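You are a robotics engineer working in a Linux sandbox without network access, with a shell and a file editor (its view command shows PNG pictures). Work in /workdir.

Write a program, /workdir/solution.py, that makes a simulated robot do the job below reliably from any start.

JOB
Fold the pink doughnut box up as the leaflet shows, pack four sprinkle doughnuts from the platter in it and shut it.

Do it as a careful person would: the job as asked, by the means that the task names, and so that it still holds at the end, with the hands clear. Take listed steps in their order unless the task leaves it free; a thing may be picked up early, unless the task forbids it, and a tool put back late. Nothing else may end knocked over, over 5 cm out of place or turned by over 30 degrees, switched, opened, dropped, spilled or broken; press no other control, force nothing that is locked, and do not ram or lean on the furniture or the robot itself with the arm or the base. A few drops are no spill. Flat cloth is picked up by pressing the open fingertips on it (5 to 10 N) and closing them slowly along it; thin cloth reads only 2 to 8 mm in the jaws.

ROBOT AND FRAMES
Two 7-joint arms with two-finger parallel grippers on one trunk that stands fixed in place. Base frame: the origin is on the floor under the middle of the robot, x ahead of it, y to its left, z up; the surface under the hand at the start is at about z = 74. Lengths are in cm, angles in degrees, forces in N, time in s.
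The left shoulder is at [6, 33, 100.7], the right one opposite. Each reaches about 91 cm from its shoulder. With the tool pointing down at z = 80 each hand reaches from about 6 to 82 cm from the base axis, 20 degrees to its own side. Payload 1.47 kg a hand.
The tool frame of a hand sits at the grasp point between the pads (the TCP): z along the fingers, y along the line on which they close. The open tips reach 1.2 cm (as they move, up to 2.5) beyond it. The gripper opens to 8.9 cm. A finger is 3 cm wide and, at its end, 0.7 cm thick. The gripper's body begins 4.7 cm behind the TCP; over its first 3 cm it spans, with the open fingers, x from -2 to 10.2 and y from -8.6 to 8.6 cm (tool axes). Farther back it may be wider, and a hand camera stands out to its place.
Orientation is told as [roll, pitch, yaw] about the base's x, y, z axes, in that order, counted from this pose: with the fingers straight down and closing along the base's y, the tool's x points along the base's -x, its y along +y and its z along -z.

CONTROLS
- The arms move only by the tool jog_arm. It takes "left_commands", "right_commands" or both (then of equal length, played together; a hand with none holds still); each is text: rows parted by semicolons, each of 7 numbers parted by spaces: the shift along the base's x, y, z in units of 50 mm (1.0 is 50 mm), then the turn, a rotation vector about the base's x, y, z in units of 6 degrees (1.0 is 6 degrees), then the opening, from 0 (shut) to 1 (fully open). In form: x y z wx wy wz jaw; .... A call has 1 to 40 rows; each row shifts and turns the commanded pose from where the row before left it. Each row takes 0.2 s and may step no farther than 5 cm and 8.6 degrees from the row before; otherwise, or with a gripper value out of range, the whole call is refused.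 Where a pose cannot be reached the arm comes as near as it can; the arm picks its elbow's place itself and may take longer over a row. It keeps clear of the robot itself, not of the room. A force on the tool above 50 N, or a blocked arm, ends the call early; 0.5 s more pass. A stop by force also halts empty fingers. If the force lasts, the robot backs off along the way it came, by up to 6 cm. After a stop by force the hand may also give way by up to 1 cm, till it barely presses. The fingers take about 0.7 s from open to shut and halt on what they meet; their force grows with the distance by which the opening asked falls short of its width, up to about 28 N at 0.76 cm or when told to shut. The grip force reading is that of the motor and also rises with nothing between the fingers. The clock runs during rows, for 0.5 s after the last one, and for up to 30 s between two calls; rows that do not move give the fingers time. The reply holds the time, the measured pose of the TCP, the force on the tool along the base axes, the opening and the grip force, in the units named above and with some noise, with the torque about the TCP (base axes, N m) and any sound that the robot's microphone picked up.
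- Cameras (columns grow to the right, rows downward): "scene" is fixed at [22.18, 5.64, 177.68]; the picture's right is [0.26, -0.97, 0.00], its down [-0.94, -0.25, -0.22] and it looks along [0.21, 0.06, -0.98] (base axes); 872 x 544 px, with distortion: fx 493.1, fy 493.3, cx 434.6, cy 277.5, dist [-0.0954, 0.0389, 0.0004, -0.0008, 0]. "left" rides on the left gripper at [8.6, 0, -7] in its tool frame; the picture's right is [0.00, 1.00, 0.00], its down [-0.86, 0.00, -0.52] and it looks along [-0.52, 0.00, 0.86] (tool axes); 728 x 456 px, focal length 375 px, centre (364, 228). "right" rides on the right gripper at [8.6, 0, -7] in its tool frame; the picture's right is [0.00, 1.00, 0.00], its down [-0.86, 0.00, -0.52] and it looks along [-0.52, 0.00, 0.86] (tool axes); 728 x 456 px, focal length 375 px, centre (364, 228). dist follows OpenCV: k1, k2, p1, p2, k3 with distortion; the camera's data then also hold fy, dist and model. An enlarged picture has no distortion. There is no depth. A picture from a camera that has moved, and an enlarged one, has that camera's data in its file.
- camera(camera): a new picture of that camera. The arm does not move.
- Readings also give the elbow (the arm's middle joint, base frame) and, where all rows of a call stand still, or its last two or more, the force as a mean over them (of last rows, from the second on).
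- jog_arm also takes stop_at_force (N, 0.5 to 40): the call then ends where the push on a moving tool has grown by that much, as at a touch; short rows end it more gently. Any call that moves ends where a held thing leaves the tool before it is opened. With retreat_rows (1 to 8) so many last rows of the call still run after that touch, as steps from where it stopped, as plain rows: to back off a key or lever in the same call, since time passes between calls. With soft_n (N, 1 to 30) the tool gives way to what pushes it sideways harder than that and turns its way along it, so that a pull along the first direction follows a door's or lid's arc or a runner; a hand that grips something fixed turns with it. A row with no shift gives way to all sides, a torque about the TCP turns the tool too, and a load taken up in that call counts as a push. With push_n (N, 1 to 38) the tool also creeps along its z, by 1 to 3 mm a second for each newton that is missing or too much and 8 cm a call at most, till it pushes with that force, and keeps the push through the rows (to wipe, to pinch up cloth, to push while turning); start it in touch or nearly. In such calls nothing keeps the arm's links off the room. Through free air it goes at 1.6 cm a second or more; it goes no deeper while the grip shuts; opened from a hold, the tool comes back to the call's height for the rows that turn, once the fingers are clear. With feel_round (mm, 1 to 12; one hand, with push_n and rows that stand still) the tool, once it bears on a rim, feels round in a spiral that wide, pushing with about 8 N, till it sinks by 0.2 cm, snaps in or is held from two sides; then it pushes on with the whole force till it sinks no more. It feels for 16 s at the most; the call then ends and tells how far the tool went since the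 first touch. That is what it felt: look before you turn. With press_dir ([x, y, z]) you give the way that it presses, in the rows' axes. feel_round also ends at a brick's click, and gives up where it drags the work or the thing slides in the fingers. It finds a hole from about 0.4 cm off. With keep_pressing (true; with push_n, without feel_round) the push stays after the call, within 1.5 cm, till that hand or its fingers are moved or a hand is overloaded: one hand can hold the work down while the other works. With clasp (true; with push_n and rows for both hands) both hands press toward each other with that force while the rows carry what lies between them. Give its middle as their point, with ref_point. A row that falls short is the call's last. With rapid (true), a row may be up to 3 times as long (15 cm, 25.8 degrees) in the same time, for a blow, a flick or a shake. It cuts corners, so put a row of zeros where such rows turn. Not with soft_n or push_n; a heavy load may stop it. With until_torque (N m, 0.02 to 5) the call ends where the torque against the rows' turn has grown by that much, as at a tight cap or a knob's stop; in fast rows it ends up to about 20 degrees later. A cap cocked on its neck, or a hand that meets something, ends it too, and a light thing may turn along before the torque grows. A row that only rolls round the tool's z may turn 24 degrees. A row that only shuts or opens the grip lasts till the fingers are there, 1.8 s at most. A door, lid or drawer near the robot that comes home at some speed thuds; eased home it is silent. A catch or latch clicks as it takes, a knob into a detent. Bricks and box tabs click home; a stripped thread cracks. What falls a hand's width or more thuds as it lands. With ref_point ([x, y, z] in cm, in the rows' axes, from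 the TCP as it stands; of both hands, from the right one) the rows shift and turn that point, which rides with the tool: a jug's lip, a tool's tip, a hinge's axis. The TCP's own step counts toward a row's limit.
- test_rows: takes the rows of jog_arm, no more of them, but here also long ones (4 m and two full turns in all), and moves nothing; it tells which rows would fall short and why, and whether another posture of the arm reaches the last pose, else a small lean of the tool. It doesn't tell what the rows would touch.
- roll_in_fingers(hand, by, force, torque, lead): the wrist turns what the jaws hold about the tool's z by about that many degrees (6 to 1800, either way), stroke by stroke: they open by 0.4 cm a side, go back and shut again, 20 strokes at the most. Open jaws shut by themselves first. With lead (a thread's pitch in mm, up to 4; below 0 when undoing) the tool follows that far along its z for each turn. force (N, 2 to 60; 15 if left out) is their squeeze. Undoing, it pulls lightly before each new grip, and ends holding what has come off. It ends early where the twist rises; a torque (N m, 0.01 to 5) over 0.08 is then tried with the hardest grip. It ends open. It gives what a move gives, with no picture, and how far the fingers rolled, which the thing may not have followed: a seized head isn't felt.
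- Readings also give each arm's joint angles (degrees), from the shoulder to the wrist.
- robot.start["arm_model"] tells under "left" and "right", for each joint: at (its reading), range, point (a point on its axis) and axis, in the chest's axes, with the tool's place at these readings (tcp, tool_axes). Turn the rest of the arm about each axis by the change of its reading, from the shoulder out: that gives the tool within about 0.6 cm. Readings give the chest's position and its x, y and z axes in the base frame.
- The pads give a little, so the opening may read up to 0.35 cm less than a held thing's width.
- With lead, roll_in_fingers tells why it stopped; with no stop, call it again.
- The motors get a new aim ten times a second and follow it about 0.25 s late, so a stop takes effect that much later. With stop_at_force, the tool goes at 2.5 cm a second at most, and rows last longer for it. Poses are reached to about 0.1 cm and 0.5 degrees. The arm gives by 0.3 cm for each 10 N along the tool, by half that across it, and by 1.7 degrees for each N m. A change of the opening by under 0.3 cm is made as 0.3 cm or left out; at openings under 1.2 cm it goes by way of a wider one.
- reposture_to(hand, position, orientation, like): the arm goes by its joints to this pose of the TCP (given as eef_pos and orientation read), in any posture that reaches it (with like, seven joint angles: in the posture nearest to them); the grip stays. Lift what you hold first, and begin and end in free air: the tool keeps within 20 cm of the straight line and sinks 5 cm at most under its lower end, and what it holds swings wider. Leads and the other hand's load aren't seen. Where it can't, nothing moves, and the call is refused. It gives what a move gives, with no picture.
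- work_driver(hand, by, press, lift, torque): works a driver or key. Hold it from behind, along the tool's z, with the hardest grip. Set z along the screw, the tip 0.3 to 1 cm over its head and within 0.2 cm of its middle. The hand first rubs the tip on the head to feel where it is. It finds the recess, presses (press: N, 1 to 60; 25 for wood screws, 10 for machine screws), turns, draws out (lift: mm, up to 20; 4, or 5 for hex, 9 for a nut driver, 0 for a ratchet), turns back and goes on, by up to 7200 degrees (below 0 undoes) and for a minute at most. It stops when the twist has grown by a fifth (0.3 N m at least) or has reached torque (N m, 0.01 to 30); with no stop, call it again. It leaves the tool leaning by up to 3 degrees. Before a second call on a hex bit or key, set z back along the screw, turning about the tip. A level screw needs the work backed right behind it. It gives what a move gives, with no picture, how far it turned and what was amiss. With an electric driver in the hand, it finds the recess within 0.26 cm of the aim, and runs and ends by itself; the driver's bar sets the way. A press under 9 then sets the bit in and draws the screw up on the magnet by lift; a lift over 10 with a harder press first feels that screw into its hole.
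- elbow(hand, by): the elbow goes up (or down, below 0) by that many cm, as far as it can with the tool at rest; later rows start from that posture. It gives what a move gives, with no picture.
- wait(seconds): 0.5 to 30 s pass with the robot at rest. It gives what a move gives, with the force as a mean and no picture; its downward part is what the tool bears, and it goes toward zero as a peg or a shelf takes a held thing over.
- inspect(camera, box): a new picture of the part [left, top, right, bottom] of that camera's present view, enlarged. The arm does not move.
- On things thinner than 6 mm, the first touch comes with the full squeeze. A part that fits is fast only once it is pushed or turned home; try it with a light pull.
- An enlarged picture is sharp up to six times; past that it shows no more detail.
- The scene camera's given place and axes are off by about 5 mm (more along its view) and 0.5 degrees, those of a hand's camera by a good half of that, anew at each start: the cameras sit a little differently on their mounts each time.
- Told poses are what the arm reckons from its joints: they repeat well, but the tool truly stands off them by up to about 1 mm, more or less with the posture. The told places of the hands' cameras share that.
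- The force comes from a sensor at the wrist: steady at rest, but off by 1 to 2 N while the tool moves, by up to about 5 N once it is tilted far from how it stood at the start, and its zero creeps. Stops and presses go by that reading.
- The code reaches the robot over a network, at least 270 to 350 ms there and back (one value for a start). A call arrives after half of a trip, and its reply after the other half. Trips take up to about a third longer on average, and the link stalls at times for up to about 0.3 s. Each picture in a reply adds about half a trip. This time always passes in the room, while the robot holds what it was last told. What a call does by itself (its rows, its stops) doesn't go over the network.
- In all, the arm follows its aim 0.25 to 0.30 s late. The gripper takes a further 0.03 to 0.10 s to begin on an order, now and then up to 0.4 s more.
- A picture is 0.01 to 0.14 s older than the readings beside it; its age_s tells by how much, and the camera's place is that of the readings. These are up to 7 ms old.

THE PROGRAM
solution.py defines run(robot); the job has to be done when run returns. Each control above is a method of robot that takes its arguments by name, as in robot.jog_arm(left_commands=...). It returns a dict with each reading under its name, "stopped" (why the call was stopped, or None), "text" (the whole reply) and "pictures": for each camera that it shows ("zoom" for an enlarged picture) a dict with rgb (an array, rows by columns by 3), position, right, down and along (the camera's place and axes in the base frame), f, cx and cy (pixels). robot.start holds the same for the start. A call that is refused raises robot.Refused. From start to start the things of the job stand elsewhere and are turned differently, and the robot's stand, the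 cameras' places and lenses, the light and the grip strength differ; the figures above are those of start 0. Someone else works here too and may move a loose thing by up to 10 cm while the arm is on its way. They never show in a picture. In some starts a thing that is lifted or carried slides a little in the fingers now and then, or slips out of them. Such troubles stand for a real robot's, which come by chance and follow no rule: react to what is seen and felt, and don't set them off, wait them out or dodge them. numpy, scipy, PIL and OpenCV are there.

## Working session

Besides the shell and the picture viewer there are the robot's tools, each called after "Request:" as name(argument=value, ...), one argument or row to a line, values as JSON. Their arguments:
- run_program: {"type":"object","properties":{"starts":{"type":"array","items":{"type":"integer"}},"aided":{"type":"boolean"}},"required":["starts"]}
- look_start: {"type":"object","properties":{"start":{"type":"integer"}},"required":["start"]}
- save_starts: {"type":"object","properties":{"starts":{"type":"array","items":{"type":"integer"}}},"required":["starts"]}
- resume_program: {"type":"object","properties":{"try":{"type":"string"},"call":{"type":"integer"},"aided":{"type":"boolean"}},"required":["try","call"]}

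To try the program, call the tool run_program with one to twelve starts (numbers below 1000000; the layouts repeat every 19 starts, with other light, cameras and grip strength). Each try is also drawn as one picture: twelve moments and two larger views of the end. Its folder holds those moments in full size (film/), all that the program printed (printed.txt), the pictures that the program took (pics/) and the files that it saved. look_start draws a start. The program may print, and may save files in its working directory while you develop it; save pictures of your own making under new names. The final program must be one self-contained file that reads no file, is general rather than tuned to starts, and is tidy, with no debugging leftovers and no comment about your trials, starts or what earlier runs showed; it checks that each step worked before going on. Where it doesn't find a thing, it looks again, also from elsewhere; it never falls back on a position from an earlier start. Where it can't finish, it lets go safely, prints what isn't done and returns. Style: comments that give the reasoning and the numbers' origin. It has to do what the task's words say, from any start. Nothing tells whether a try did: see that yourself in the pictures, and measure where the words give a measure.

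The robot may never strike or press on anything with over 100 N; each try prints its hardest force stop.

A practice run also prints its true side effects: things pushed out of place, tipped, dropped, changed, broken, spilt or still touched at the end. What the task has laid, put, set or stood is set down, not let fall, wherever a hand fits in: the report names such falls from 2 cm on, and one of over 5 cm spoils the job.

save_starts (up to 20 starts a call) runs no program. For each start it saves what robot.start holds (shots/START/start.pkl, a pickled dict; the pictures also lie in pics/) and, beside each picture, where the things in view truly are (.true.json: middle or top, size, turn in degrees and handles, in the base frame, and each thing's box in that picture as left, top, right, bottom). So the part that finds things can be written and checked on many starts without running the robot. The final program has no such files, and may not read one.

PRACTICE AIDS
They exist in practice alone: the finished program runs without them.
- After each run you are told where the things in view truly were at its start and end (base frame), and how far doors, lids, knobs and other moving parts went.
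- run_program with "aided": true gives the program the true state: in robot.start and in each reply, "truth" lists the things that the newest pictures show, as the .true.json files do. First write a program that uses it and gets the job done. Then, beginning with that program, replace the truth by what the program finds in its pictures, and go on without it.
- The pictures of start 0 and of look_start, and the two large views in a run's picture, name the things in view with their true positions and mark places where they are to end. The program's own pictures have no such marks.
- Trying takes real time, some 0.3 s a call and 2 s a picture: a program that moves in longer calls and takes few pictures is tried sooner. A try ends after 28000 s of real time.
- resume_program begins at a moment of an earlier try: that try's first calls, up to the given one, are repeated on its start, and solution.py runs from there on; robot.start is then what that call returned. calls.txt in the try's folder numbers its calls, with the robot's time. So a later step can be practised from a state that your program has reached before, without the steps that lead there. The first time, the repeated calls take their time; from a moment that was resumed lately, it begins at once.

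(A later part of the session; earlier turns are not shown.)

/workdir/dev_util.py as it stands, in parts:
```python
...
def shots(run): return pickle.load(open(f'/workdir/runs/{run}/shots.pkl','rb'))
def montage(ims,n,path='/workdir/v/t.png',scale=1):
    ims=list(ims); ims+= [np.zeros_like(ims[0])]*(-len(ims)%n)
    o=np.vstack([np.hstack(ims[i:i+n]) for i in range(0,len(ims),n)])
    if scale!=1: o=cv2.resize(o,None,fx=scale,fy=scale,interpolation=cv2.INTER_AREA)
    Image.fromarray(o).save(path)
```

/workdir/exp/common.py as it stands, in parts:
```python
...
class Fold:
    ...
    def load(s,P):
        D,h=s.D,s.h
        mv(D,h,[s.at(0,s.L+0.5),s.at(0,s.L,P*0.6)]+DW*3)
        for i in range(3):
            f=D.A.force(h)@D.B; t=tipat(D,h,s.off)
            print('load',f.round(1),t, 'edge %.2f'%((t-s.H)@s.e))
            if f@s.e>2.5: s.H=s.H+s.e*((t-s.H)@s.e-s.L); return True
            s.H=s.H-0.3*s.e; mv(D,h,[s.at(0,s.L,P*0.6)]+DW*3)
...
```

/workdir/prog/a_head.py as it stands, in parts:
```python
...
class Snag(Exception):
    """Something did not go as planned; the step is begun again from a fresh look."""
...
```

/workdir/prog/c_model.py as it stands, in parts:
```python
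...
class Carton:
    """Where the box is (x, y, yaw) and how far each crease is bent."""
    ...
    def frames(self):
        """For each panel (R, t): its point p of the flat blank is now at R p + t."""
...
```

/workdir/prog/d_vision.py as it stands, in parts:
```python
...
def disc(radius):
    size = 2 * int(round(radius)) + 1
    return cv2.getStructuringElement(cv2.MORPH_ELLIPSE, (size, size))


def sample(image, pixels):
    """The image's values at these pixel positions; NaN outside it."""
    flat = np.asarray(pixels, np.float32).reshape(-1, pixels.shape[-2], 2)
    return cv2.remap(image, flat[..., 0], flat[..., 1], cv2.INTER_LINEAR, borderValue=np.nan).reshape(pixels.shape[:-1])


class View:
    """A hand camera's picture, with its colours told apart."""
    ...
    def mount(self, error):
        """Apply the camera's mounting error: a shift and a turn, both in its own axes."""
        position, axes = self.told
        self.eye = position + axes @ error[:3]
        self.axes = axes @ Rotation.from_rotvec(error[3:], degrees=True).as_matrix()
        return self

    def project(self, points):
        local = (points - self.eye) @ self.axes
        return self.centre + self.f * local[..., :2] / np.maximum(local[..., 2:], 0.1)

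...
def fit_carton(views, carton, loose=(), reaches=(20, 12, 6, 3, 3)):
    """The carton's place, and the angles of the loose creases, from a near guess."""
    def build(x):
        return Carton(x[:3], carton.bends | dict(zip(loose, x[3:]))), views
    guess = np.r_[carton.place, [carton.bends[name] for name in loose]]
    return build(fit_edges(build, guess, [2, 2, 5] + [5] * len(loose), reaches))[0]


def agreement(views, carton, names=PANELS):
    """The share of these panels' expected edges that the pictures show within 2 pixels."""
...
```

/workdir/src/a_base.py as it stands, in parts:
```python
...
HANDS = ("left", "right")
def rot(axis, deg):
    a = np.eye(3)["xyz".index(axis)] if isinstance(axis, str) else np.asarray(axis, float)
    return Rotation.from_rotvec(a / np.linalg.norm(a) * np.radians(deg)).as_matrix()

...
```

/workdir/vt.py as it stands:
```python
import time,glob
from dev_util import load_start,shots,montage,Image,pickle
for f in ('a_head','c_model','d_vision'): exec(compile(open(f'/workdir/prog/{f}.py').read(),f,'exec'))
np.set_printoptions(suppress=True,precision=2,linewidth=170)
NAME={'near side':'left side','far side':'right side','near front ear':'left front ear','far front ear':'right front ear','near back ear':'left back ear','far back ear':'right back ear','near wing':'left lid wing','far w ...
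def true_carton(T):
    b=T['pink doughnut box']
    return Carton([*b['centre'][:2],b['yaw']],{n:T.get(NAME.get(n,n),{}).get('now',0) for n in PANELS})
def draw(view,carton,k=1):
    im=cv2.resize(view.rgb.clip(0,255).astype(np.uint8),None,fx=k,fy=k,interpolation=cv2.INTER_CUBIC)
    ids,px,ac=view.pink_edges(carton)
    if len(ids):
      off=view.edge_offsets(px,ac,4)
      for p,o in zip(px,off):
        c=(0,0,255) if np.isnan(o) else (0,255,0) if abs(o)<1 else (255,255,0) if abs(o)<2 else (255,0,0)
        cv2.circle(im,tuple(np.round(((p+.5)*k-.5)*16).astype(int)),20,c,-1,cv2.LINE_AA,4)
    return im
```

View /workdir/v/t.png

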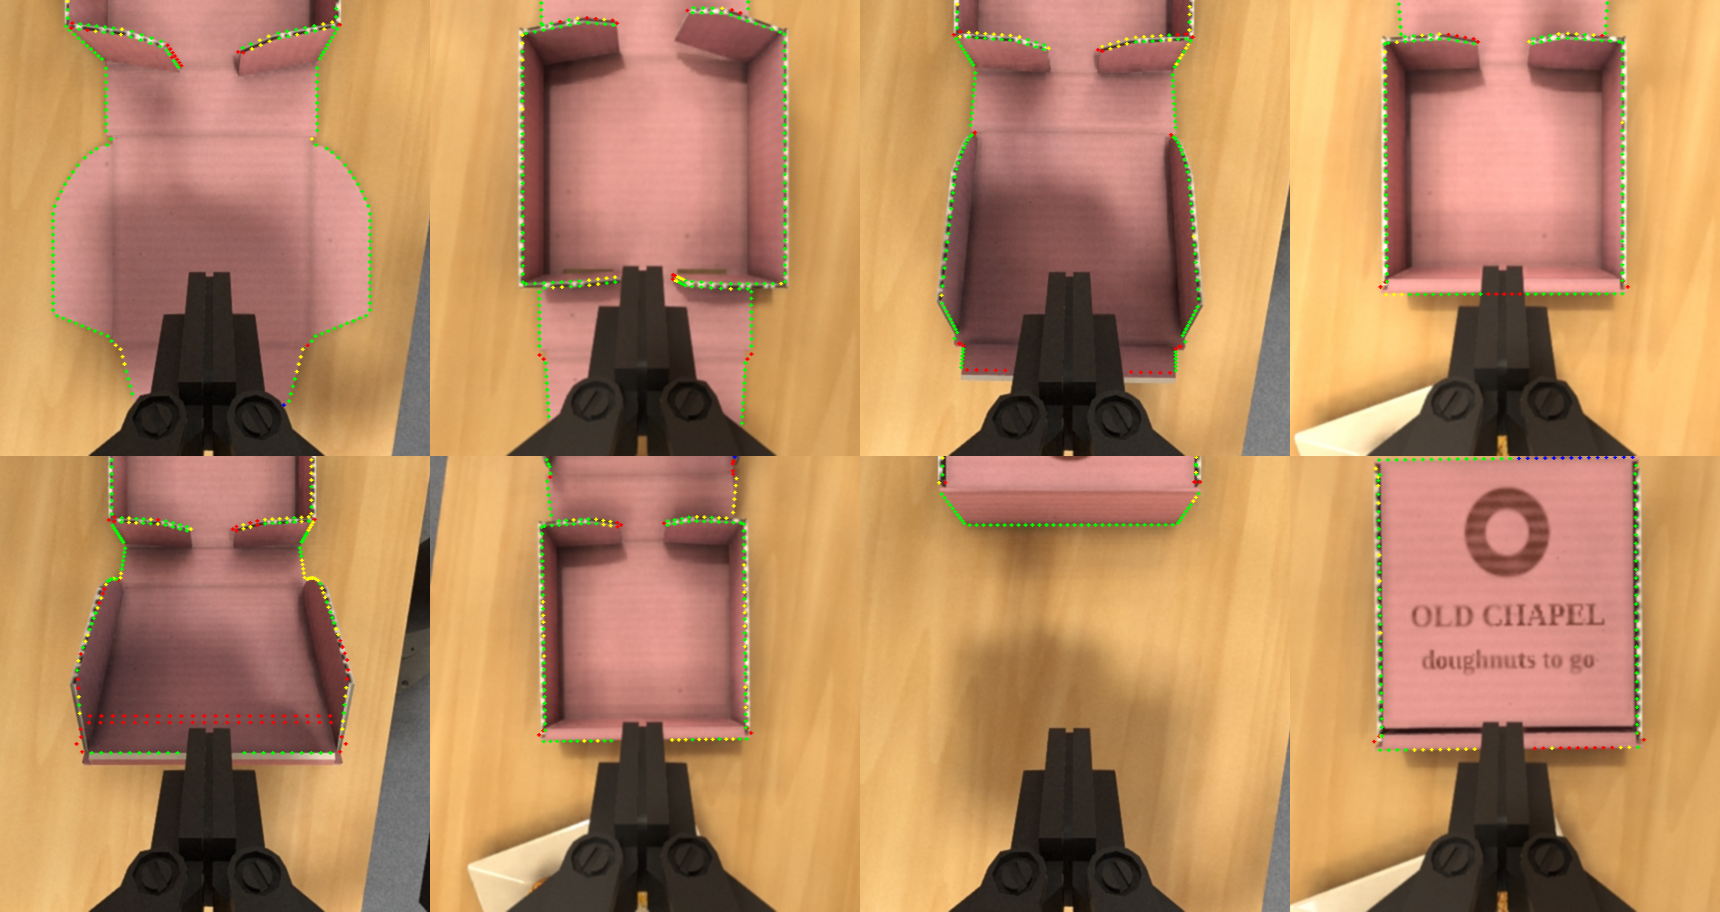

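```bash
cd /workdir
for r in 021 036 037 038 039; do echo "== $r: $(wc -l < runs/${r}_start3/calls.txt) calls"; cut -c1-125 runs/${r}_start3/printed.txt | sed 's/ box\[[^]]*\] y[0-9]* / /' | head -21; done; cut -c1-120 runs/040_start3/printed.txt | sed 's/ box\[[^]]*\] y[0-9]* / /' | sed -n 3,9p
```

```text
== 021: 33 calls
press r tcp[-4.51  0.73  2.8 ] F[ 0.6  3.9 24.2] w0.00 t0  
lift (np.float64(140.0), np.float64(4.53)) l tcp[ 5.46 -0.5   5.77] F[3.1 0.5 5.4] w0.00 t0 RS136 RFE-
holder r tcp[-4.71  0.61  2.8 ] F[-3.8  1.6 26.4] w0.00 t0 RS136 RFE-3 RBE-3 
[27.4, 19.3, -15.4, 124.0, 39.0, 47.8, -95.3] [77.8, 33.5, -20.7, 121.8, 4.3, 2.2, -38.3]
a150 (np.float64(145.9), np.float64(4.46)) l tcp[ 5.34 -0.46  5.31] F[ 4.2  1.1 10.1] w0.00 t0 RS142 R
off t0 RS77 RFE-2 RBE-2 
a160 (np.float64(149.8), np.float64(4.36)) l tcp[ 5.25 -0.49  5.01] F[ 5.5  1.  16.7] w0.00 t0 RS146 R
off t0 RS81 RFE-10 RBE-10 
a165 (np.float64(153.4), np.float64(4.32)) l tcp[ 5.15 -0.46  4.76] F[ 3.9  2.3 20.8] w0.00 t0 RS150 R
off t0 RS85 RFE-24 RBE-24 
a170 (np.float64(161.2), np.float64(4.21)) l tcp[ 5.01 -0.51  4.19] F[ 4.   1.7 16. ] w0.00 t0 RS159 R
off t0 RS88 RFE-34 RBE-34 
up t0 RS88 RFE-34 RBE-34 
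press l tcp[2.89 0.01 2.78] F[ 3.4 -2.8 25.3] w0.00 t0 RS88 RBE-34 RFE-34 
lift (np.float64(139.1), np.float64(5.27)) r tcp[-4.98  0.41  6.3 ] F[ 1.7 -0.4  8.5] w0.00 t0 LS136 RS88
holder l tcp[2.89 0.02 2.78] F[ 3.8 -2.7 25. ] w0.00 t0 LS136 RS88 LBE-3 LFE-3 RBE-34 RFE-34 
[34.9, 17.5, -17.2, 133.3, 40.6, 35.0, -8.7] [68.7, 26.3, -11.7, 120.1, 40.8, 13.7, -80.0]
a150 (np.float64(146.1), np.float64(4.48)) r tcp[-5.32  0.46  5.3 ] F[-6.9 -2.6  9.4] w0.00 t0 LS143 RS88
off t0 LS77 RS88 LBE-5 RBE-34 LFE-5 RFE-34 
a160 (np.float64(152.1), np.float64(4.43)) r tcp[-5.13  0.44  4.87] F[-10.7  -3.8  15.7] w0.00 t0 LS149 R
off t0 LS82 RS88 LBE-20 LFE-20 RBE-34 RFE-34 
== 036: 120 calls
press l tcp[ 0.04 17.56  3.05] F[-2.4 -0.8 23. ] w0.00 t0 RS79 LBE79 RFE92 RBE77 LFE92 
push 9.2 r tcp[ 9.13 -5.23  4.96] F[ 0.1 -0.1  0.1] w0.00 t0 RS90 
push 9.0 r tcp[ 9.03 -5.21  4.96] F[ 3.6 -0.5 -0.3] w0.00 t0 RS92 
push 8.9 r tcp[ 8.94 -5.21  5.07] F[ 4.3  0.2 -0.4] w0.00 t0  
off t0 RS89 
z 0.012788710436282713
press l tcp[-0.09  3.43  3.01] F[ 1.1 -2.  26.2] w0.00 t0 LS91 
load [-0.6 -4.6  0. ] [ -4.35 -19.03   0.06] edge 10.88
P r tcp[ -3.34 -19.52   2.67] F[-0.1 -9.4  0.1] w0.00 t0 IW1 WT1 
lift 37.1 r10.52 r tcp[ -3.39 -17.12   9.02] F[ 1.1 -3.4  0.7] w0.00 t0 IW12 WT13 FW25 
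up 95.3 r10.31 r tcp[-3.27 -7.86 13.07] F[-0.3 -1.1 -0.3] w0.00 t0 IW6 WT7 FW88 
o30 r tcp[-2.34 -7.25 11.23] F[-0.1 -2.   2.9] w0.00 t0 IW13 WT16 FW91 
o45 r tcp[-2.28 -6.86 10.34] F[ 0.1 -1.3  4.1] w0.00 t0 WT30 
o60 r tcp[-2.28 -6.15  9.56] F[ 0.5 -1.3  3.7] w0.00 t0 WT48 
o75 r tcp[-2.28 -5.73  8.7 ] F[ 0.  -1.6  4.2] w0.00 t0 IW12 WT66 
o90 r tcp[-2.29 -5.62  8.07] F[ 1.  -0.3  3.9] w0.00 t0 IW10 WT80 
o110 r tcp[-2.28 -5.11  7.2 ] F[ 0.9 -1.2  4.6] w0.00 t0 WT97 RS90 
o130 r tcp[-2.32 -4.37  5.78] F[0.2 0.9 4.5] w0.00 t0 IW30 WT98 RFE91 
o150 r tcp[-2.37 -4.54  4.55] F[-0.7  1.3  5. ] w0.00 t0 IW52 LFE91 RFE90 
o165 r tcp[-2.36 -4.82  4.37] F[0.1 5.9 6.7] w0.00 t0 IW59 LFE90 RFE90 
o180 r tcp[-2.37 -5.01  4.35] F[ 0.9 13.8 10.7] w0.00 t0 IW62 WT97 LFE90 FW89 
== 037: 125 calls
a r tcp[-1.05 -4.51  9.29] F[-2.8 -6.7  3.8] w0.00 t0 IW10 WT61 LBE79 RBE77 FW91 LFE92 LS91 RS89 RFE92 
open r tcp[-1.15 -6.49  9.2 ] F[ 1.8 -0.2  2.1] w4.56 t0 IW9 WT63 
(-8.6, 4.5, 5.5) g0 r tcp[-1.01 -6.51  8.03] F[-0.5 -4.3  7.7] w4.56 t0 IW10 WT77 FW90 
(-8.4, 4.4, 4) g1 r tcp[-1.2  -6.15  6.21] F[-1.6 -0.4  2.4] w4.32 t0 WT98 IW14 FW90 RS90 
(-8.35, 4.2, 2.5) g1 r tcp[-1.02 -6.23  4.83] F[-0.7  0.   3.1] w4.20 t0 IW31 LFE92 
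(-8.35, 3.7, 1.3) g1 r tcp[-1.11 -6.46  3.66] F[0.4 0.4 1.3] w3.83 t0 IW45 RFE91 stopped in row 4 (rig
(-8.35, 3.2, 0.7) g1 r tcp[-1.   -6.65  3.15] F[0.6 1.2 1.6] w3.20 t0 IW56 LFE91 RFE90 stopped in row 4 (
(-8.35, 2.7, 0.9) g4 r tcp[-0.98 -6.95  3.35] F[-0.1  0.9 -0.7] w2.60 t1 IW62 FW89 WT97 LFE90 RFE90 BW0 
(-8.35, 2.2, 1.2) g10 r tcp[-0.97 -7.24  3.72] F[-0.5  1.  -0.4] w2.48 t2 IW67 WT94 BW2 
(-8.35, 1.7, 1.5) g15 r tcp[-1.   -7.41  3.97] F[ 0.7  1.7 -0.8] w2.12 t3 IW82 WT84 BW3 
(-8.35, 1.3, 1.8) g12 r tcp[-1.04 -7.68  4.23] F[ 0.7  2.6 -1.6] w1.60 t3 IW98 WT74 BW3 
(-8.35, 0.9, 1.9) g9 r tcp[-1.05 -7.92  4.3 ] F[ 0.1  1.3 -3.2] w1.12 t4 IW108 FW90 WT70 
== 038: 133 calls
(-8.2, 0.5, 1.9) g10 r tcp[-1.02 -7.86  4.34] F[ 0.5  2.5 -3.9] w1.12 t4 IW108 FW90 WT70 LFE90 RFE90 L
(-8.2, 0.5, 0.9) g15 r tcp[-0.99 -8.04  3.42] F[ 0.1 -0.9 -1.2] w0.92 t0 IW110 WT71 BW0 
(-8.0, 0.1, 0.9) g14 r tcp[-1.   -8.    3.43] F[ 0.1 -0.5 -1.4] w0.92 t0  
(-8.0, 0.1, 0.5) g14 r tcp[-0.93 -7.95  3.32] F[-2.1 -1.7  4.9] w0.92 t0 IW109 WT71 
(-8.35, 1.25, 0.5) g0 r tcp[-1.   -7.73  3.1 ] F[ 0.2 -0.7  0.3] w1.27 t0 IW103 WT76 
(-8.2, 0.6, 0.5) g17 r tcp[-1.05 -7.86  3.07] F[-0.2  0.7  0.1] w0.92 t0 WT77 
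(-8.8, 2.0, 0.8) g0 r tcp[-1.11 -7.79  3.37] F[ 0.3 -0.2  0. ] w1.96 t0 IW102 
(-9.8, 4, 0.8) g0 r tcp[-1.11 -7.78  3.28] F[ 0.3 -0.2 -0.1] w4.04 t0  
== 039: 143 calls
f3 [-0.04 -7.73  5.47] r tcp[-0.04 -7.74  7.91] F[0.6 0.4 2.6] w0.00 t0 WT81 IW98 FW90 LBE79 RBE77 RFE90 
f6 [-0.04 -7.72  5.45] r tcp[-0.04 -7.74  7.89] F[-0.9  0.2  6.7] w0.00 t0  
f10 [-0.04 -7.73  5.45] r tcp[-0.04 -7.75  7.89] F[-0.8  0.   9.7] w0.00 t0  
f15 [-0.04 -7.73  5.44] r tcp[-0.05 -7.76  7.88] F[ 1.2  1.2 13.5] w0.00 t0  
f20 [-0.03 -7.7   5.41] r tcp[-0.05 -7.74  7.85] F[ 0.9  1.1 17.3] w0.00 t0 WT85 IW94 
f26 [-0.04 -7.7   5.38] r tcp[-0.06 -7.75  7.82] F[ 2.1  2.4 21.2] w0.00 t0 WT88 IW91 
f32 [-0.02 -7.7   5.34] r tcp[-0.05 -7.75  7.78] F[ 0.9  1.7 27.5] w0.00 t0 WT92 IW87 
.0
right_finger_force: 19.4
right_joint angles: [79.2, 34.4, -38.1, 104.0, 27.8, 49.9, 18.7]
right_elbow: [12.91, -14.01, 122.5]
right joints allow a turn about the tool's z of: [170.0, -250.0]
chest position: [-0.05, 0.0, 100.7]
chest axes: [[1.0, 0.0, 0.0004], [0.0, 1.0, 0.0], [-0.0004, 0.0, 1.0]]
up r tcp[-0.04 -7.78 12.69] F[-0.3 -0.1 -0.3] w0.00 t0  
press r tcp[-3.37 20.49  2.5 ] F[-1.7  3.4 24.2] w0.00 t0  
load [8.9 0.1 0.3] [11.43 21.02  0.07] edge 4.15
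pre 15.9 r4.11 l tcp[11.73 20.26  3.86] F[12.1  0.4 -1.1] w0.00 t0 RW15 
lift 25.7 r3.89 l tcp[11.31 20.31  4.43] F[13.   1.4  0.9] w0.00 t0 RW23 
top 170.8 r3.76 l tcp[ 4.81 20.28  3.37] F[0.5 0.  4.9] w0.00 t0 RW172 
off t0 RW92 
[12.0, 13.2, -12.9, 132.0, 30.5, 37.1, 73.6] [65.8, 46.0, -3.8, 94.2, 39.8, 16.1, -139.7]
```

```bash
cd /workdir && grep -rhoE "(stopped in|row [0-9]+)[^|]{0,170}" runs/*/printed.txt | sed -E 's/[0-9]+(\.[0-9]+)?/N/g' | cut -c1-190 | sort | uniq -c | sort -rn | head -12; grep -rh "heard" runs/039_start3/printed.txt | cut -c100-260; grep -rh -o ".\{80\}would meet.\{60\}" runs/*/printed.txt | head -2;  grep -rh -o ".\{0,80\}out of reach.\{0,80\}" runs/*/printed.txt | head -2
```

```text
     10 stopped in row N (left hand): the force on the tool changed by as much as was asked; the commanded pose now lies on the row's line, as far along as the tool got
      7 stopped in row N (right hand): the force on the tool changed by as much as was asked; the commanded pose now lies on the row's line, as far along as the tool got
      3 stopped in row N (right hand): the held thing left the tool; the commanded pose is now the measured one
      3 stopped in row N (right hand): the force on the tool changed']
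      3 stopped in row N (left hand): the force on the tool passed its limit at N N (the readings are from after the stop); the commanded pose is now the measured one
      3 row N (row N: the arm would meet the other arm; short by N cm and N degrees)
      2 stopped in row N (left hand): the held thing left the tool; the commanded pose is now the measured one
      2 stopped in row N (left hand): the force on the tool changed by as much as was asked; the commanded pose now lies on the row's line, as far along as the tool got []
      2 row N (row N: joint N, N at its end (N is at the shoulder); short by N cm and N degrees)
      1 stopped in row N (right hand): the force on the tool passed its limit at N N (the readings are from after the stop); the commanded pose is now the measured one']
      1 stopped in row N (right hand): the force on the tool passed its limit at N N (the readings are from after the stop); the commanded pose is now the measured one
      1 row N (row N: the arm would meet the other arm; short by N cm and N degrees)']
98 FW90 LBE79 RBE77 RFE90 LS91 RS90 heard: click, click
right hand out of reach, approached as far as the arm can: row 6 (row 6: joint 2, 7 at its end (1 is at
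l tcp[ 1.25 -0.31 18.92] F[0.5 0.1 0. ] w0.00 box[0.  0.  0.1] y9 t0  left hand out of reach, approached as far as the arm can: row 2 (row 2: joint 2, 7 at its end (1 is at
```

```bash
cd /workdir && cat > prog/b_arms.py <<'E'


# ----------------------------------------------------------------------------------- the arms

DOWN = np.diag([-1.0, 1.0, -1.0])      # the tool's axes at orientation [0, 0, 0]
FULL_OPENING = 8.88
TIP = np.array([0, 0, 2.44])           # the end of the shut fingers, in the tool's frame
PAD = 0.62                             # a pad's thickness; it is 3 cm wide
CAMERA = np.array([8.6, 0, -7.0])
CAMERA_TILT = 31                       # the angle between the camera's view and the fingers
# Corners of the shut pads and of the bars behind them, counted from the tip.
FINGERS = np.array([(a * x, b * y, z) for a in (-1, 1) for b in (-1, 1)
                    for x, y, z in ((1.5, PAD, -0.24), (1.5, PAD, -3.44), (0.8, 1.27, -0.94), (0.8, 1.27, -3.44))])
SHOULDER = {"left": np.array([6, 33, 100.7]), "right": np.array([6, -33, 100.7])}
# Each hand's yaw is counted in one full turn from here, which keeps its last joint off its ends.
YAW_FROM = {"left": -35.0, "right": -305.0}
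# How the arm yields to a push, fitted to its readings: N cm per radian in each joint, and on top
# of that cm per N in all directions.
JOINT_STIFFNESS = np.array([9, 12, 10, 8, 5, 8, 3]) * 1e4
TOOL_GIVE = 0.023

# One point of a hand's way.  What is None stays as it is; step is the most cm per 0.2 s row.
Aim = namedtuple("Aim", "position axes opening step", defaults=(None, None, None, None))
PAUSE = [Aim()]


def tool(yaw, lean_u=0, lean_v=0):
    """Fingers down, turned by yaw (0: camera toward the robot), the wrist leaning toward +u, +v."""
    return rot("x", -lean_v) @ rot("y", lean_u) @ rot("z", yaw) @ DOWN


def tip_at(opening):
    """The middle between the fingertips, which swing on links of 5.5 cm as they open."""
    return np.array([0, 0, np.sqrt(5.5 ** 2 - (opening / 2 - 0.893) ** 2) - 2.987])


def lowest_corner(axes):
    """The point of the shut tip that meets a level surface first."""
    return TIP - np.array([1.35, PAD, 0]) * np.clip(axes[2] / 0.05, -1, 1)


def overreach(hand, tips, axes):
    """By how many cm the wrist would be too far from its shoulder, or too near, for these tips.

    The wrist lies 27 cm behind the tip and 7.6 cm off the tool's axis.  The arm is straight with
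    it 65 cm from the shoulder and fully folded at 16; some cm are kept from both."""
    wrist = tips - 27 * axes[:, 2] - SHOULDER[hand]
    along = wrist @ axes[:, 2]
    span = np.hypot(np.sqrt((wrist ** 2).sum(-1) - along ** 2) - 7.6, along)
    return np.maximum(0, np.maximum(span - 62, 21 - span))


def eased(hand, tips, axes, most):
    """The axes, leant toward or away from the shoulder as little as brings all tips within reach."""
    pivot = np.cross(UP, np.mean(tips, 0) - SHOULDER[hand])
    leant = [rot(pivot, lean) @ axes for lean in sorted(range(-most, most + 1, 2), key=abs)]
    return min(leant, key=lambda option: overreach(hand, tips, option).max())


def split_turn(hand, axes):
    """The tool's lean (a level rotation vector) and its yaw; ways are straight in these three."""
    pivot = np.cross(axes[:, 2], UP)
    lean = pivot / (np.linalg.norm(pivot) + 1e-12) * np.degrees(np.arccos(np.clip(-axes[2, 2], -1, 1)))
    level = Rotation.from_rotvec(-lean, degrees=True).as_matrix() @ axes @ DOWN
    yaw = np.degrees(np.arctan2(level[1, 0], level[0, 0]))
    return np.array([lean[0], lean[1], (yaw - YAW_FROM[hand]) % 360 + YAW_FROM[hand]])


def join_turn(turn):
    return Rotation.from_rotvec([turn[0], turn[1], 0], degrees=True).as_matrix() @ tool(turn[2])


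class Arms:
    """Turns ways of absolute poses into the robot's relative rows, and keeps its readings."""

    def __init__(self, robot):
        self.robot, self.reply = robot, robot.start
        self.opening = {hand: robot.start[hand + "_gripper_width"] for hand in HANDS}
        self.aim = {hand: self.pose(hand) for hand in HANDS}

    def pose(self, hand):
        turn = Rotation.from_euler("xyz", self.reply[hand + "_orientation"], degrees=True)
        return np.array(self.reply[hand + "_eef_pos"], float), turn.as_matrix() @ DOWN

    def point(self, hand, on_tool=TIP):
        position, axes = self.pose(hand)
        return position + axes @ on_tool

    def force(self, hand):
        return np.array(self.reply[hand + "_contact_force"], float)

    def give(self, hand, on_tool):
        """How far the aim must lie beyond this point of the tool for each N that it is to exert."""
        model, start = self.robot.start["arm_model"][hand], self.robot.start
        R, t = np.transpose(start["chest axes"]), np.array(start["chest position"], float)
        point, slopes = self.point(hand, on_tool), []
        for at, now, pivot, axis in zip(model["at"], self.reply[hand + "_joint angles"], model["point"], model["axis"]):
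            slopes.append(np.cross(R @ axis, point - (R @ pivot + t)))
            Q = rot(axis, now - at)
            R, t = R @ Q, t + R @ (pivot - Q @ pivot)
        slopes = np.transpose(slopes)
        return slopes / JOINT_STIFFNESS @ slopes.T + TOOL_GIVE * np.eye(3)

    def rows(self, hand, way, step):
        """The way in rows of (position, axes, opening), none turning by more than 8 degrees."""
        (position, axes), opening, rows = self.aim[hand], self.opening[hand], []
        for aim in way:
            goal = position if aim.position is None else np.asarray(aim.position, float)
            first, last = (split_turn(hand, a) for a in (axes, axes if aim.axes is None else aim.axes))
            opening = opening if aim.opening is None else aim.opening
            turn = np.linalg.norm(last - first) + 0.3 * np.linalg.norm((last - first)[:2])
            count = int(max(np.linalg.norm(goal - position) / (aim.step or step), turn / 8) - 1e-6) + 1
            rows += [(position + (goal - position) * k, join_turn(first + (last - first) * k), opening)
                     for k in np.arange(1, count + 1) / count]
            position, axes = rows[-1][:2]
        return rows

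    def move(self, ways, step=3.0, **options):
        """Lead the hands along their ways, together.  Returns whether the call stopped at a touch
        that was asked for; any other stop is a Snag."""
        rows = {hand: self.rows(hand, way, step) for hand, way in ways.items()}
        count = max(map(len, rows.values()))
        for first in range(0, count, 40):
            commands = {}
            for hand, own in rows.items():
                lines = []
                for position, axes, opening in (own + own[-1:] * count)[first:min(first + 40, count)]:
                    turn = Rotation.from_matrix(axes @ self.aim[hand][1].T).as_rotvec(degrees=True)
                    numbers = (*(position - self.aim[hand][0]) / 5, *turn / 6, min(1, opening / FULL_OPENING))
                    lines.append(" ".join("%.5f" % n for n in numbers))
                    self.aim[hand], self.opening[hand] = (position, axes), opening
                commands[hand + "_commands"] = ";".join(lines)
            try:
                self.reply = self.robot.jog_arm(**commands, **options)
            except self.robot.Refused as refusal:
                self.settle(rows)
                raise Snag(str(refusal)) from None
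            stopped, short = self.reply["stopped"], "out of reach" in self.reply["text"]
            if stopped or short or "push_n" in options:
                self.settle(HANDS if stopped else rows)
            if stopped and "stop_at_force" in options and "changed" in str(stopped):
                return True
            if stopped or short:
                raise Snag(stopped or next(line for line in self.reply["text"].split("\n") if "out of reach" in line))
        return False

    def settle(self, hands):
        """After a stop the robot goes on from where the hands are, not from where they were sent."""
        for hand in hands:
            self.aim[hand] = self.pose(hand)

    def touch(self, hand, goal, force):
        """Creep toward the goal till the tool meets something; returns whether it did."""
        return self.move({hand: [goal]}, step=0.25, stop_at_force=force)

    def rise(self, hands, height):
        """Lift the tips straight up to this height above the table; gently, as they may be pressing."""
        ways = {}
        for hand in hands:
            position, below = self.pose(hand)[0], TABLE + height - self.point(hand)[2]
            if below > 0.5:
                ways[hand] = [Aim(position + 0.2 * UP, step=0.6), Aim(position + below * UP)]
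        if ways:
            self.move(ways)

    def take_posture(self, hand, aim):
        """Go to the aim with the elbow up and the last joint in the middle of what the job needs."""
        orientation = Rotation.from_matrix(aim.axes @ DOWN).as_euler("xyz", degrees=True)
        try:
            self.reply = self.robot.reposture_to(hand=hand, position=aim.position.tolist(),
                                                 orientation=orientation.tolist(), like=[0, -5, 0, 100, 0, 75, -90])
        except self.robot.Refused as refusal:
            raise Snag(str(refusal)) from None
        self.settle([hand])
E
cat >> prog/d_vision.py <<'E'


class Plan:
    """A patch of the table seen from straight above: rows run along x, columns along y."""

    def __init__(self, corner, size, cell):
        self.corner, self.cell = np.array(corner, float), cell
        self.shape = tuple(int(length / cell) for length in size)
        self.points = self.corner + cell * np.indices(self.shape).transpose(1, 2, 0)

    def cells(self, points):
        """Where points of the base frame lie in a layer, as OpenCV's (column, row)."""
        return ((points[..., :2] - self.corner) / self.cell)[..., ::-1]

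    def layer(self, view, image, height):
        """The view's image laid onto the level plane at this height above the table."""
        return sample(image, view.project(np.dstack([self.points, np.full(self.shape, TABLE + height)])))


WORKTOP = Plan((0, -60), (105, 145), 0.5)


def footprint(plan, carton):
    """The cells that the box covers."""
    cover = np.zeros(plan.shape, np.uint8)
    for name, (R, t) in carton.frames().items():
        corners = np.round(plan.cells(PANELS[name].corners @ R.T + t) * 16).astype(np.int32)
        cv2.fillConvexPoly(cover, corners, 1, shift=4)
    return cover


def search_carton(views, bends, yaws):
    """The place at which the box's footprint best covers pink, with no pink round it."""
    layers = np.array([WORKTOP.layer(view, view.pink, CARD) for view in views])
    pink = np.nansum(2 * layers.clip(0, 1) - 1, 0) / np.maximum(1, np.isfinite(layers).sum(0))
    around = Plan((-37, -37), (74.5, 74.5), WORKTOP.cell)
    half = around.shape[0] // 2
    pink = np.pad(pink.astype(np.float32), half)
    best = (-np.inf, None)
    for yaw in yaws:
        cover = footprint(around, Carton((0, 0, yaw), bends))
        template = 2.0 * cover - cv2.dilate(cover, disc(5))
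        _, score, _, (column, row) = cv2.minMaxLoc(cv2.matchTemplate(pink, template.astype(np.float32), cv2.TM_CCORR))
        best = max(best, (score, (*WORKTOP.points[min(row, WORKTOP.shape[0] - 1), min(column, WORKTOP.shape[1] - 1)], yaw)))
    return Carton(best[1], bends)


class Room:
    """What the survey shows of the table: its near edge and the distance to all that stands on it."""

    def __init__(self, views, carton):
        layers = np.array([WORKTOP.layer(view, np.maximum(view.yellow, view.pink), 0) for view in views])
        seen = np.isfinite(layers).any(0)
        own = cv2.dilate(footprint(WORKTOP, carton), disc(1)) > 0
        # Bare wood in every view that shows the spot.  Opening and closing drop specks and the
        # box's own cut edges; doughnuts and the leaflet's pink drawings are islands apart.
        free = ((seen & ~(layers < 0.5).any(0)) | own).astype(np.uint8)
        free = cv2.morphologyEx(free | (self.near_box(carton, views) & seen), cv2.MORPH_OPEN, disc(2))
        labels = cv2.connectedComponents(free)[1]
        free = labels == np.bincount(labels[own]).argmax()
        x = WORKTOP.points[:, 0, 0]
        first = free.argmax(0)
        ends = free.any(0) & seen[np.maximum(first - 2, 0), np.arange(len(first))]
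        self.edge = float(np.median(x[first[ends]])) if ends.any() else float(x[first[free.any(0)]].min())
        blocked = cv2.morphologyEx((seen & ~free & (x[:, None] > self.edge + 2)).astype(np.uint8), cv2.MORPH_OPEN, disc(2))
        self.distance = WORKTOP.cell * (cv2.distanceTransform(1 - blocked, cv2.DIST_L2, 5)
                                        - cv2.distanceTransform(blocked, cv2.DIST_L2, 5))

    @staticmethod
    def near_box(carton, views):
        """The cells that the box's raised flaps hide from any of the views."""
        cover = np.zeros(WORKTOP.shape, np.uint8)
        rim = carton.rim()
        rim = rim[rim[:, 2] > TABLE + 1]
        for view in views:
            shadow = view.eye + (rim - view.eye) * ((view.eye[2] - TABLE) / (view.eye[2] - rim[:, 2:]))
            for column, row in np.round(WORKTOP.cells(shadow)).astype(int):
                cv2.circle(cover, (int(column), int(row)), 1, 1, -1)
        return cover

    def clearance(self, points):
        cells = np.round(WORKTOP.cells(points)).astype(int)
        return self.distance[cells[..., 1].clip(0, WORKTOP.shape[0] - 1), cells[..., 0].clip(0, WORKTOP.shape[1] - 1)]


DOUGHNUT_RADIUS, DOUGHNUT_HEIGHT = 2.42, 2.3


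def find_doughnuts(view, foot):
    """The middles (x, y) of the doughnuts in a view, taking them to stand this high above the table.

    They are as yellow as the table, but their sprinkles make them far more speckled than wood."""
    plan = Plan(view.eye[:2] - 40, (80, 80), 0.125)
    grey = np.log(view.rgb.sum(2) + 30)
    speckle = np.abs(grey - cv2.medianBlur(grey, 5)) if view.eye[2] > TABLE + 38 else np.abs(grey - cv2.blur(grey, (9, 9)))
    yellow = (view.yellow > 0.6) & (view.pink < 1.5)
    layer = np.nan_to_num(plan.layer(view, (cv2.erode(yellow.astype(np.uint8), disc(1)) * np.minimum(speckle, 0.12)).astype(np.float32), foot + 1.8))
    kernel = disc(1.9 / plan.cell).astype(np.float32)
    score = cv2.filter2D(layer, -1, kernel / kernel.sum())
    found = []
    for _ in range(8):
        _, top, _, (column, row) = cv2.minMaxLoc(score)
        found.append((plan.points[row, column], top))
        cv2.circle(score, (column, row), int(4.2 / plan.cell), 0, -1)
    return found
E
cat > vt2.py <<'E'
from vt import *
a=shots('052_start3'); c=shots('053_start3'); M=pickle.load(open('v/M3.pkl','rb'))
V=[View(s['hand'],s['pic']).mount(M[s['hand']]) for s in a]
t=time.time(); k=search_carton(V[:3],{},range(-180,180,4)); print(k.place,time.time()-t); k=fit_carton(V[:3],k); print(k.place,agreement(V[:3],k))
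t=time.time(); room=Room(V[:3],k); print(room.edge,time.time()-t)
for v in (V[1],V[2],V[9],V[10],V[4]):
    print([(p.round(1).tolist(),round(s*1000)) for p,s in find_doughnuts(v,0.6)][:6])
im=np.clip(room.distance*10+100,0,255).astype(np.uint8); im[footprint(WORKTOP,k)>0]=30; im[room.distance<0]=0
im=cv2.resize(cv2.cvtColor(im[::-1,::-1],cv2.COLOR_GRAY2RGB),(728,456))
montage([im,a[1]['pic']['rgb']],2)
E
python vt2.py
```

```text
[44.5 15.5  8. ] 0.1931455135345459
[44.64 15.75  8.7 ] 0.7766097240473062
25.5 0.009331464767456055
[([40.3, -16.5], 41), ([47.2, -12.8], 40), ([43.1, -23.3], 23), ([51.3, -20.0], 7), ([45.4, -5.6], 5), ([79.9, -11.8], 5)]
[([28.3, 24.7], 5), ([28.3, 20.4], 4), ([65.6, 3.5], 4), ([65.6, -2.6], 4), ([28.1, 7.3], 4), ([34.5, -11.6], 4)]
[([29.2, 11.2], 34), ([29.9, 4.1], 19), ([45.0, -6.3], 17), ([18.2, 49.7], 17), ([48.4, -3.9], 14), ([41.2, -8.1], 12)]
[([64.0, 14.4], 13), ([61.6, 21.9], 12), ([65.5, 10.0], 12), ([64.5, 32.8], 11), ([54.8, 2.0], 11), ([28.6, 3.7], 10)]
[([27.3, 7.0], 19), ([64.8, 14.0], 13), ([63.4, 18.5], 12), ([61.5, 23.1], 11), ([67.7, 5.1], 11), ([54.7, 2.7], 11)]
```

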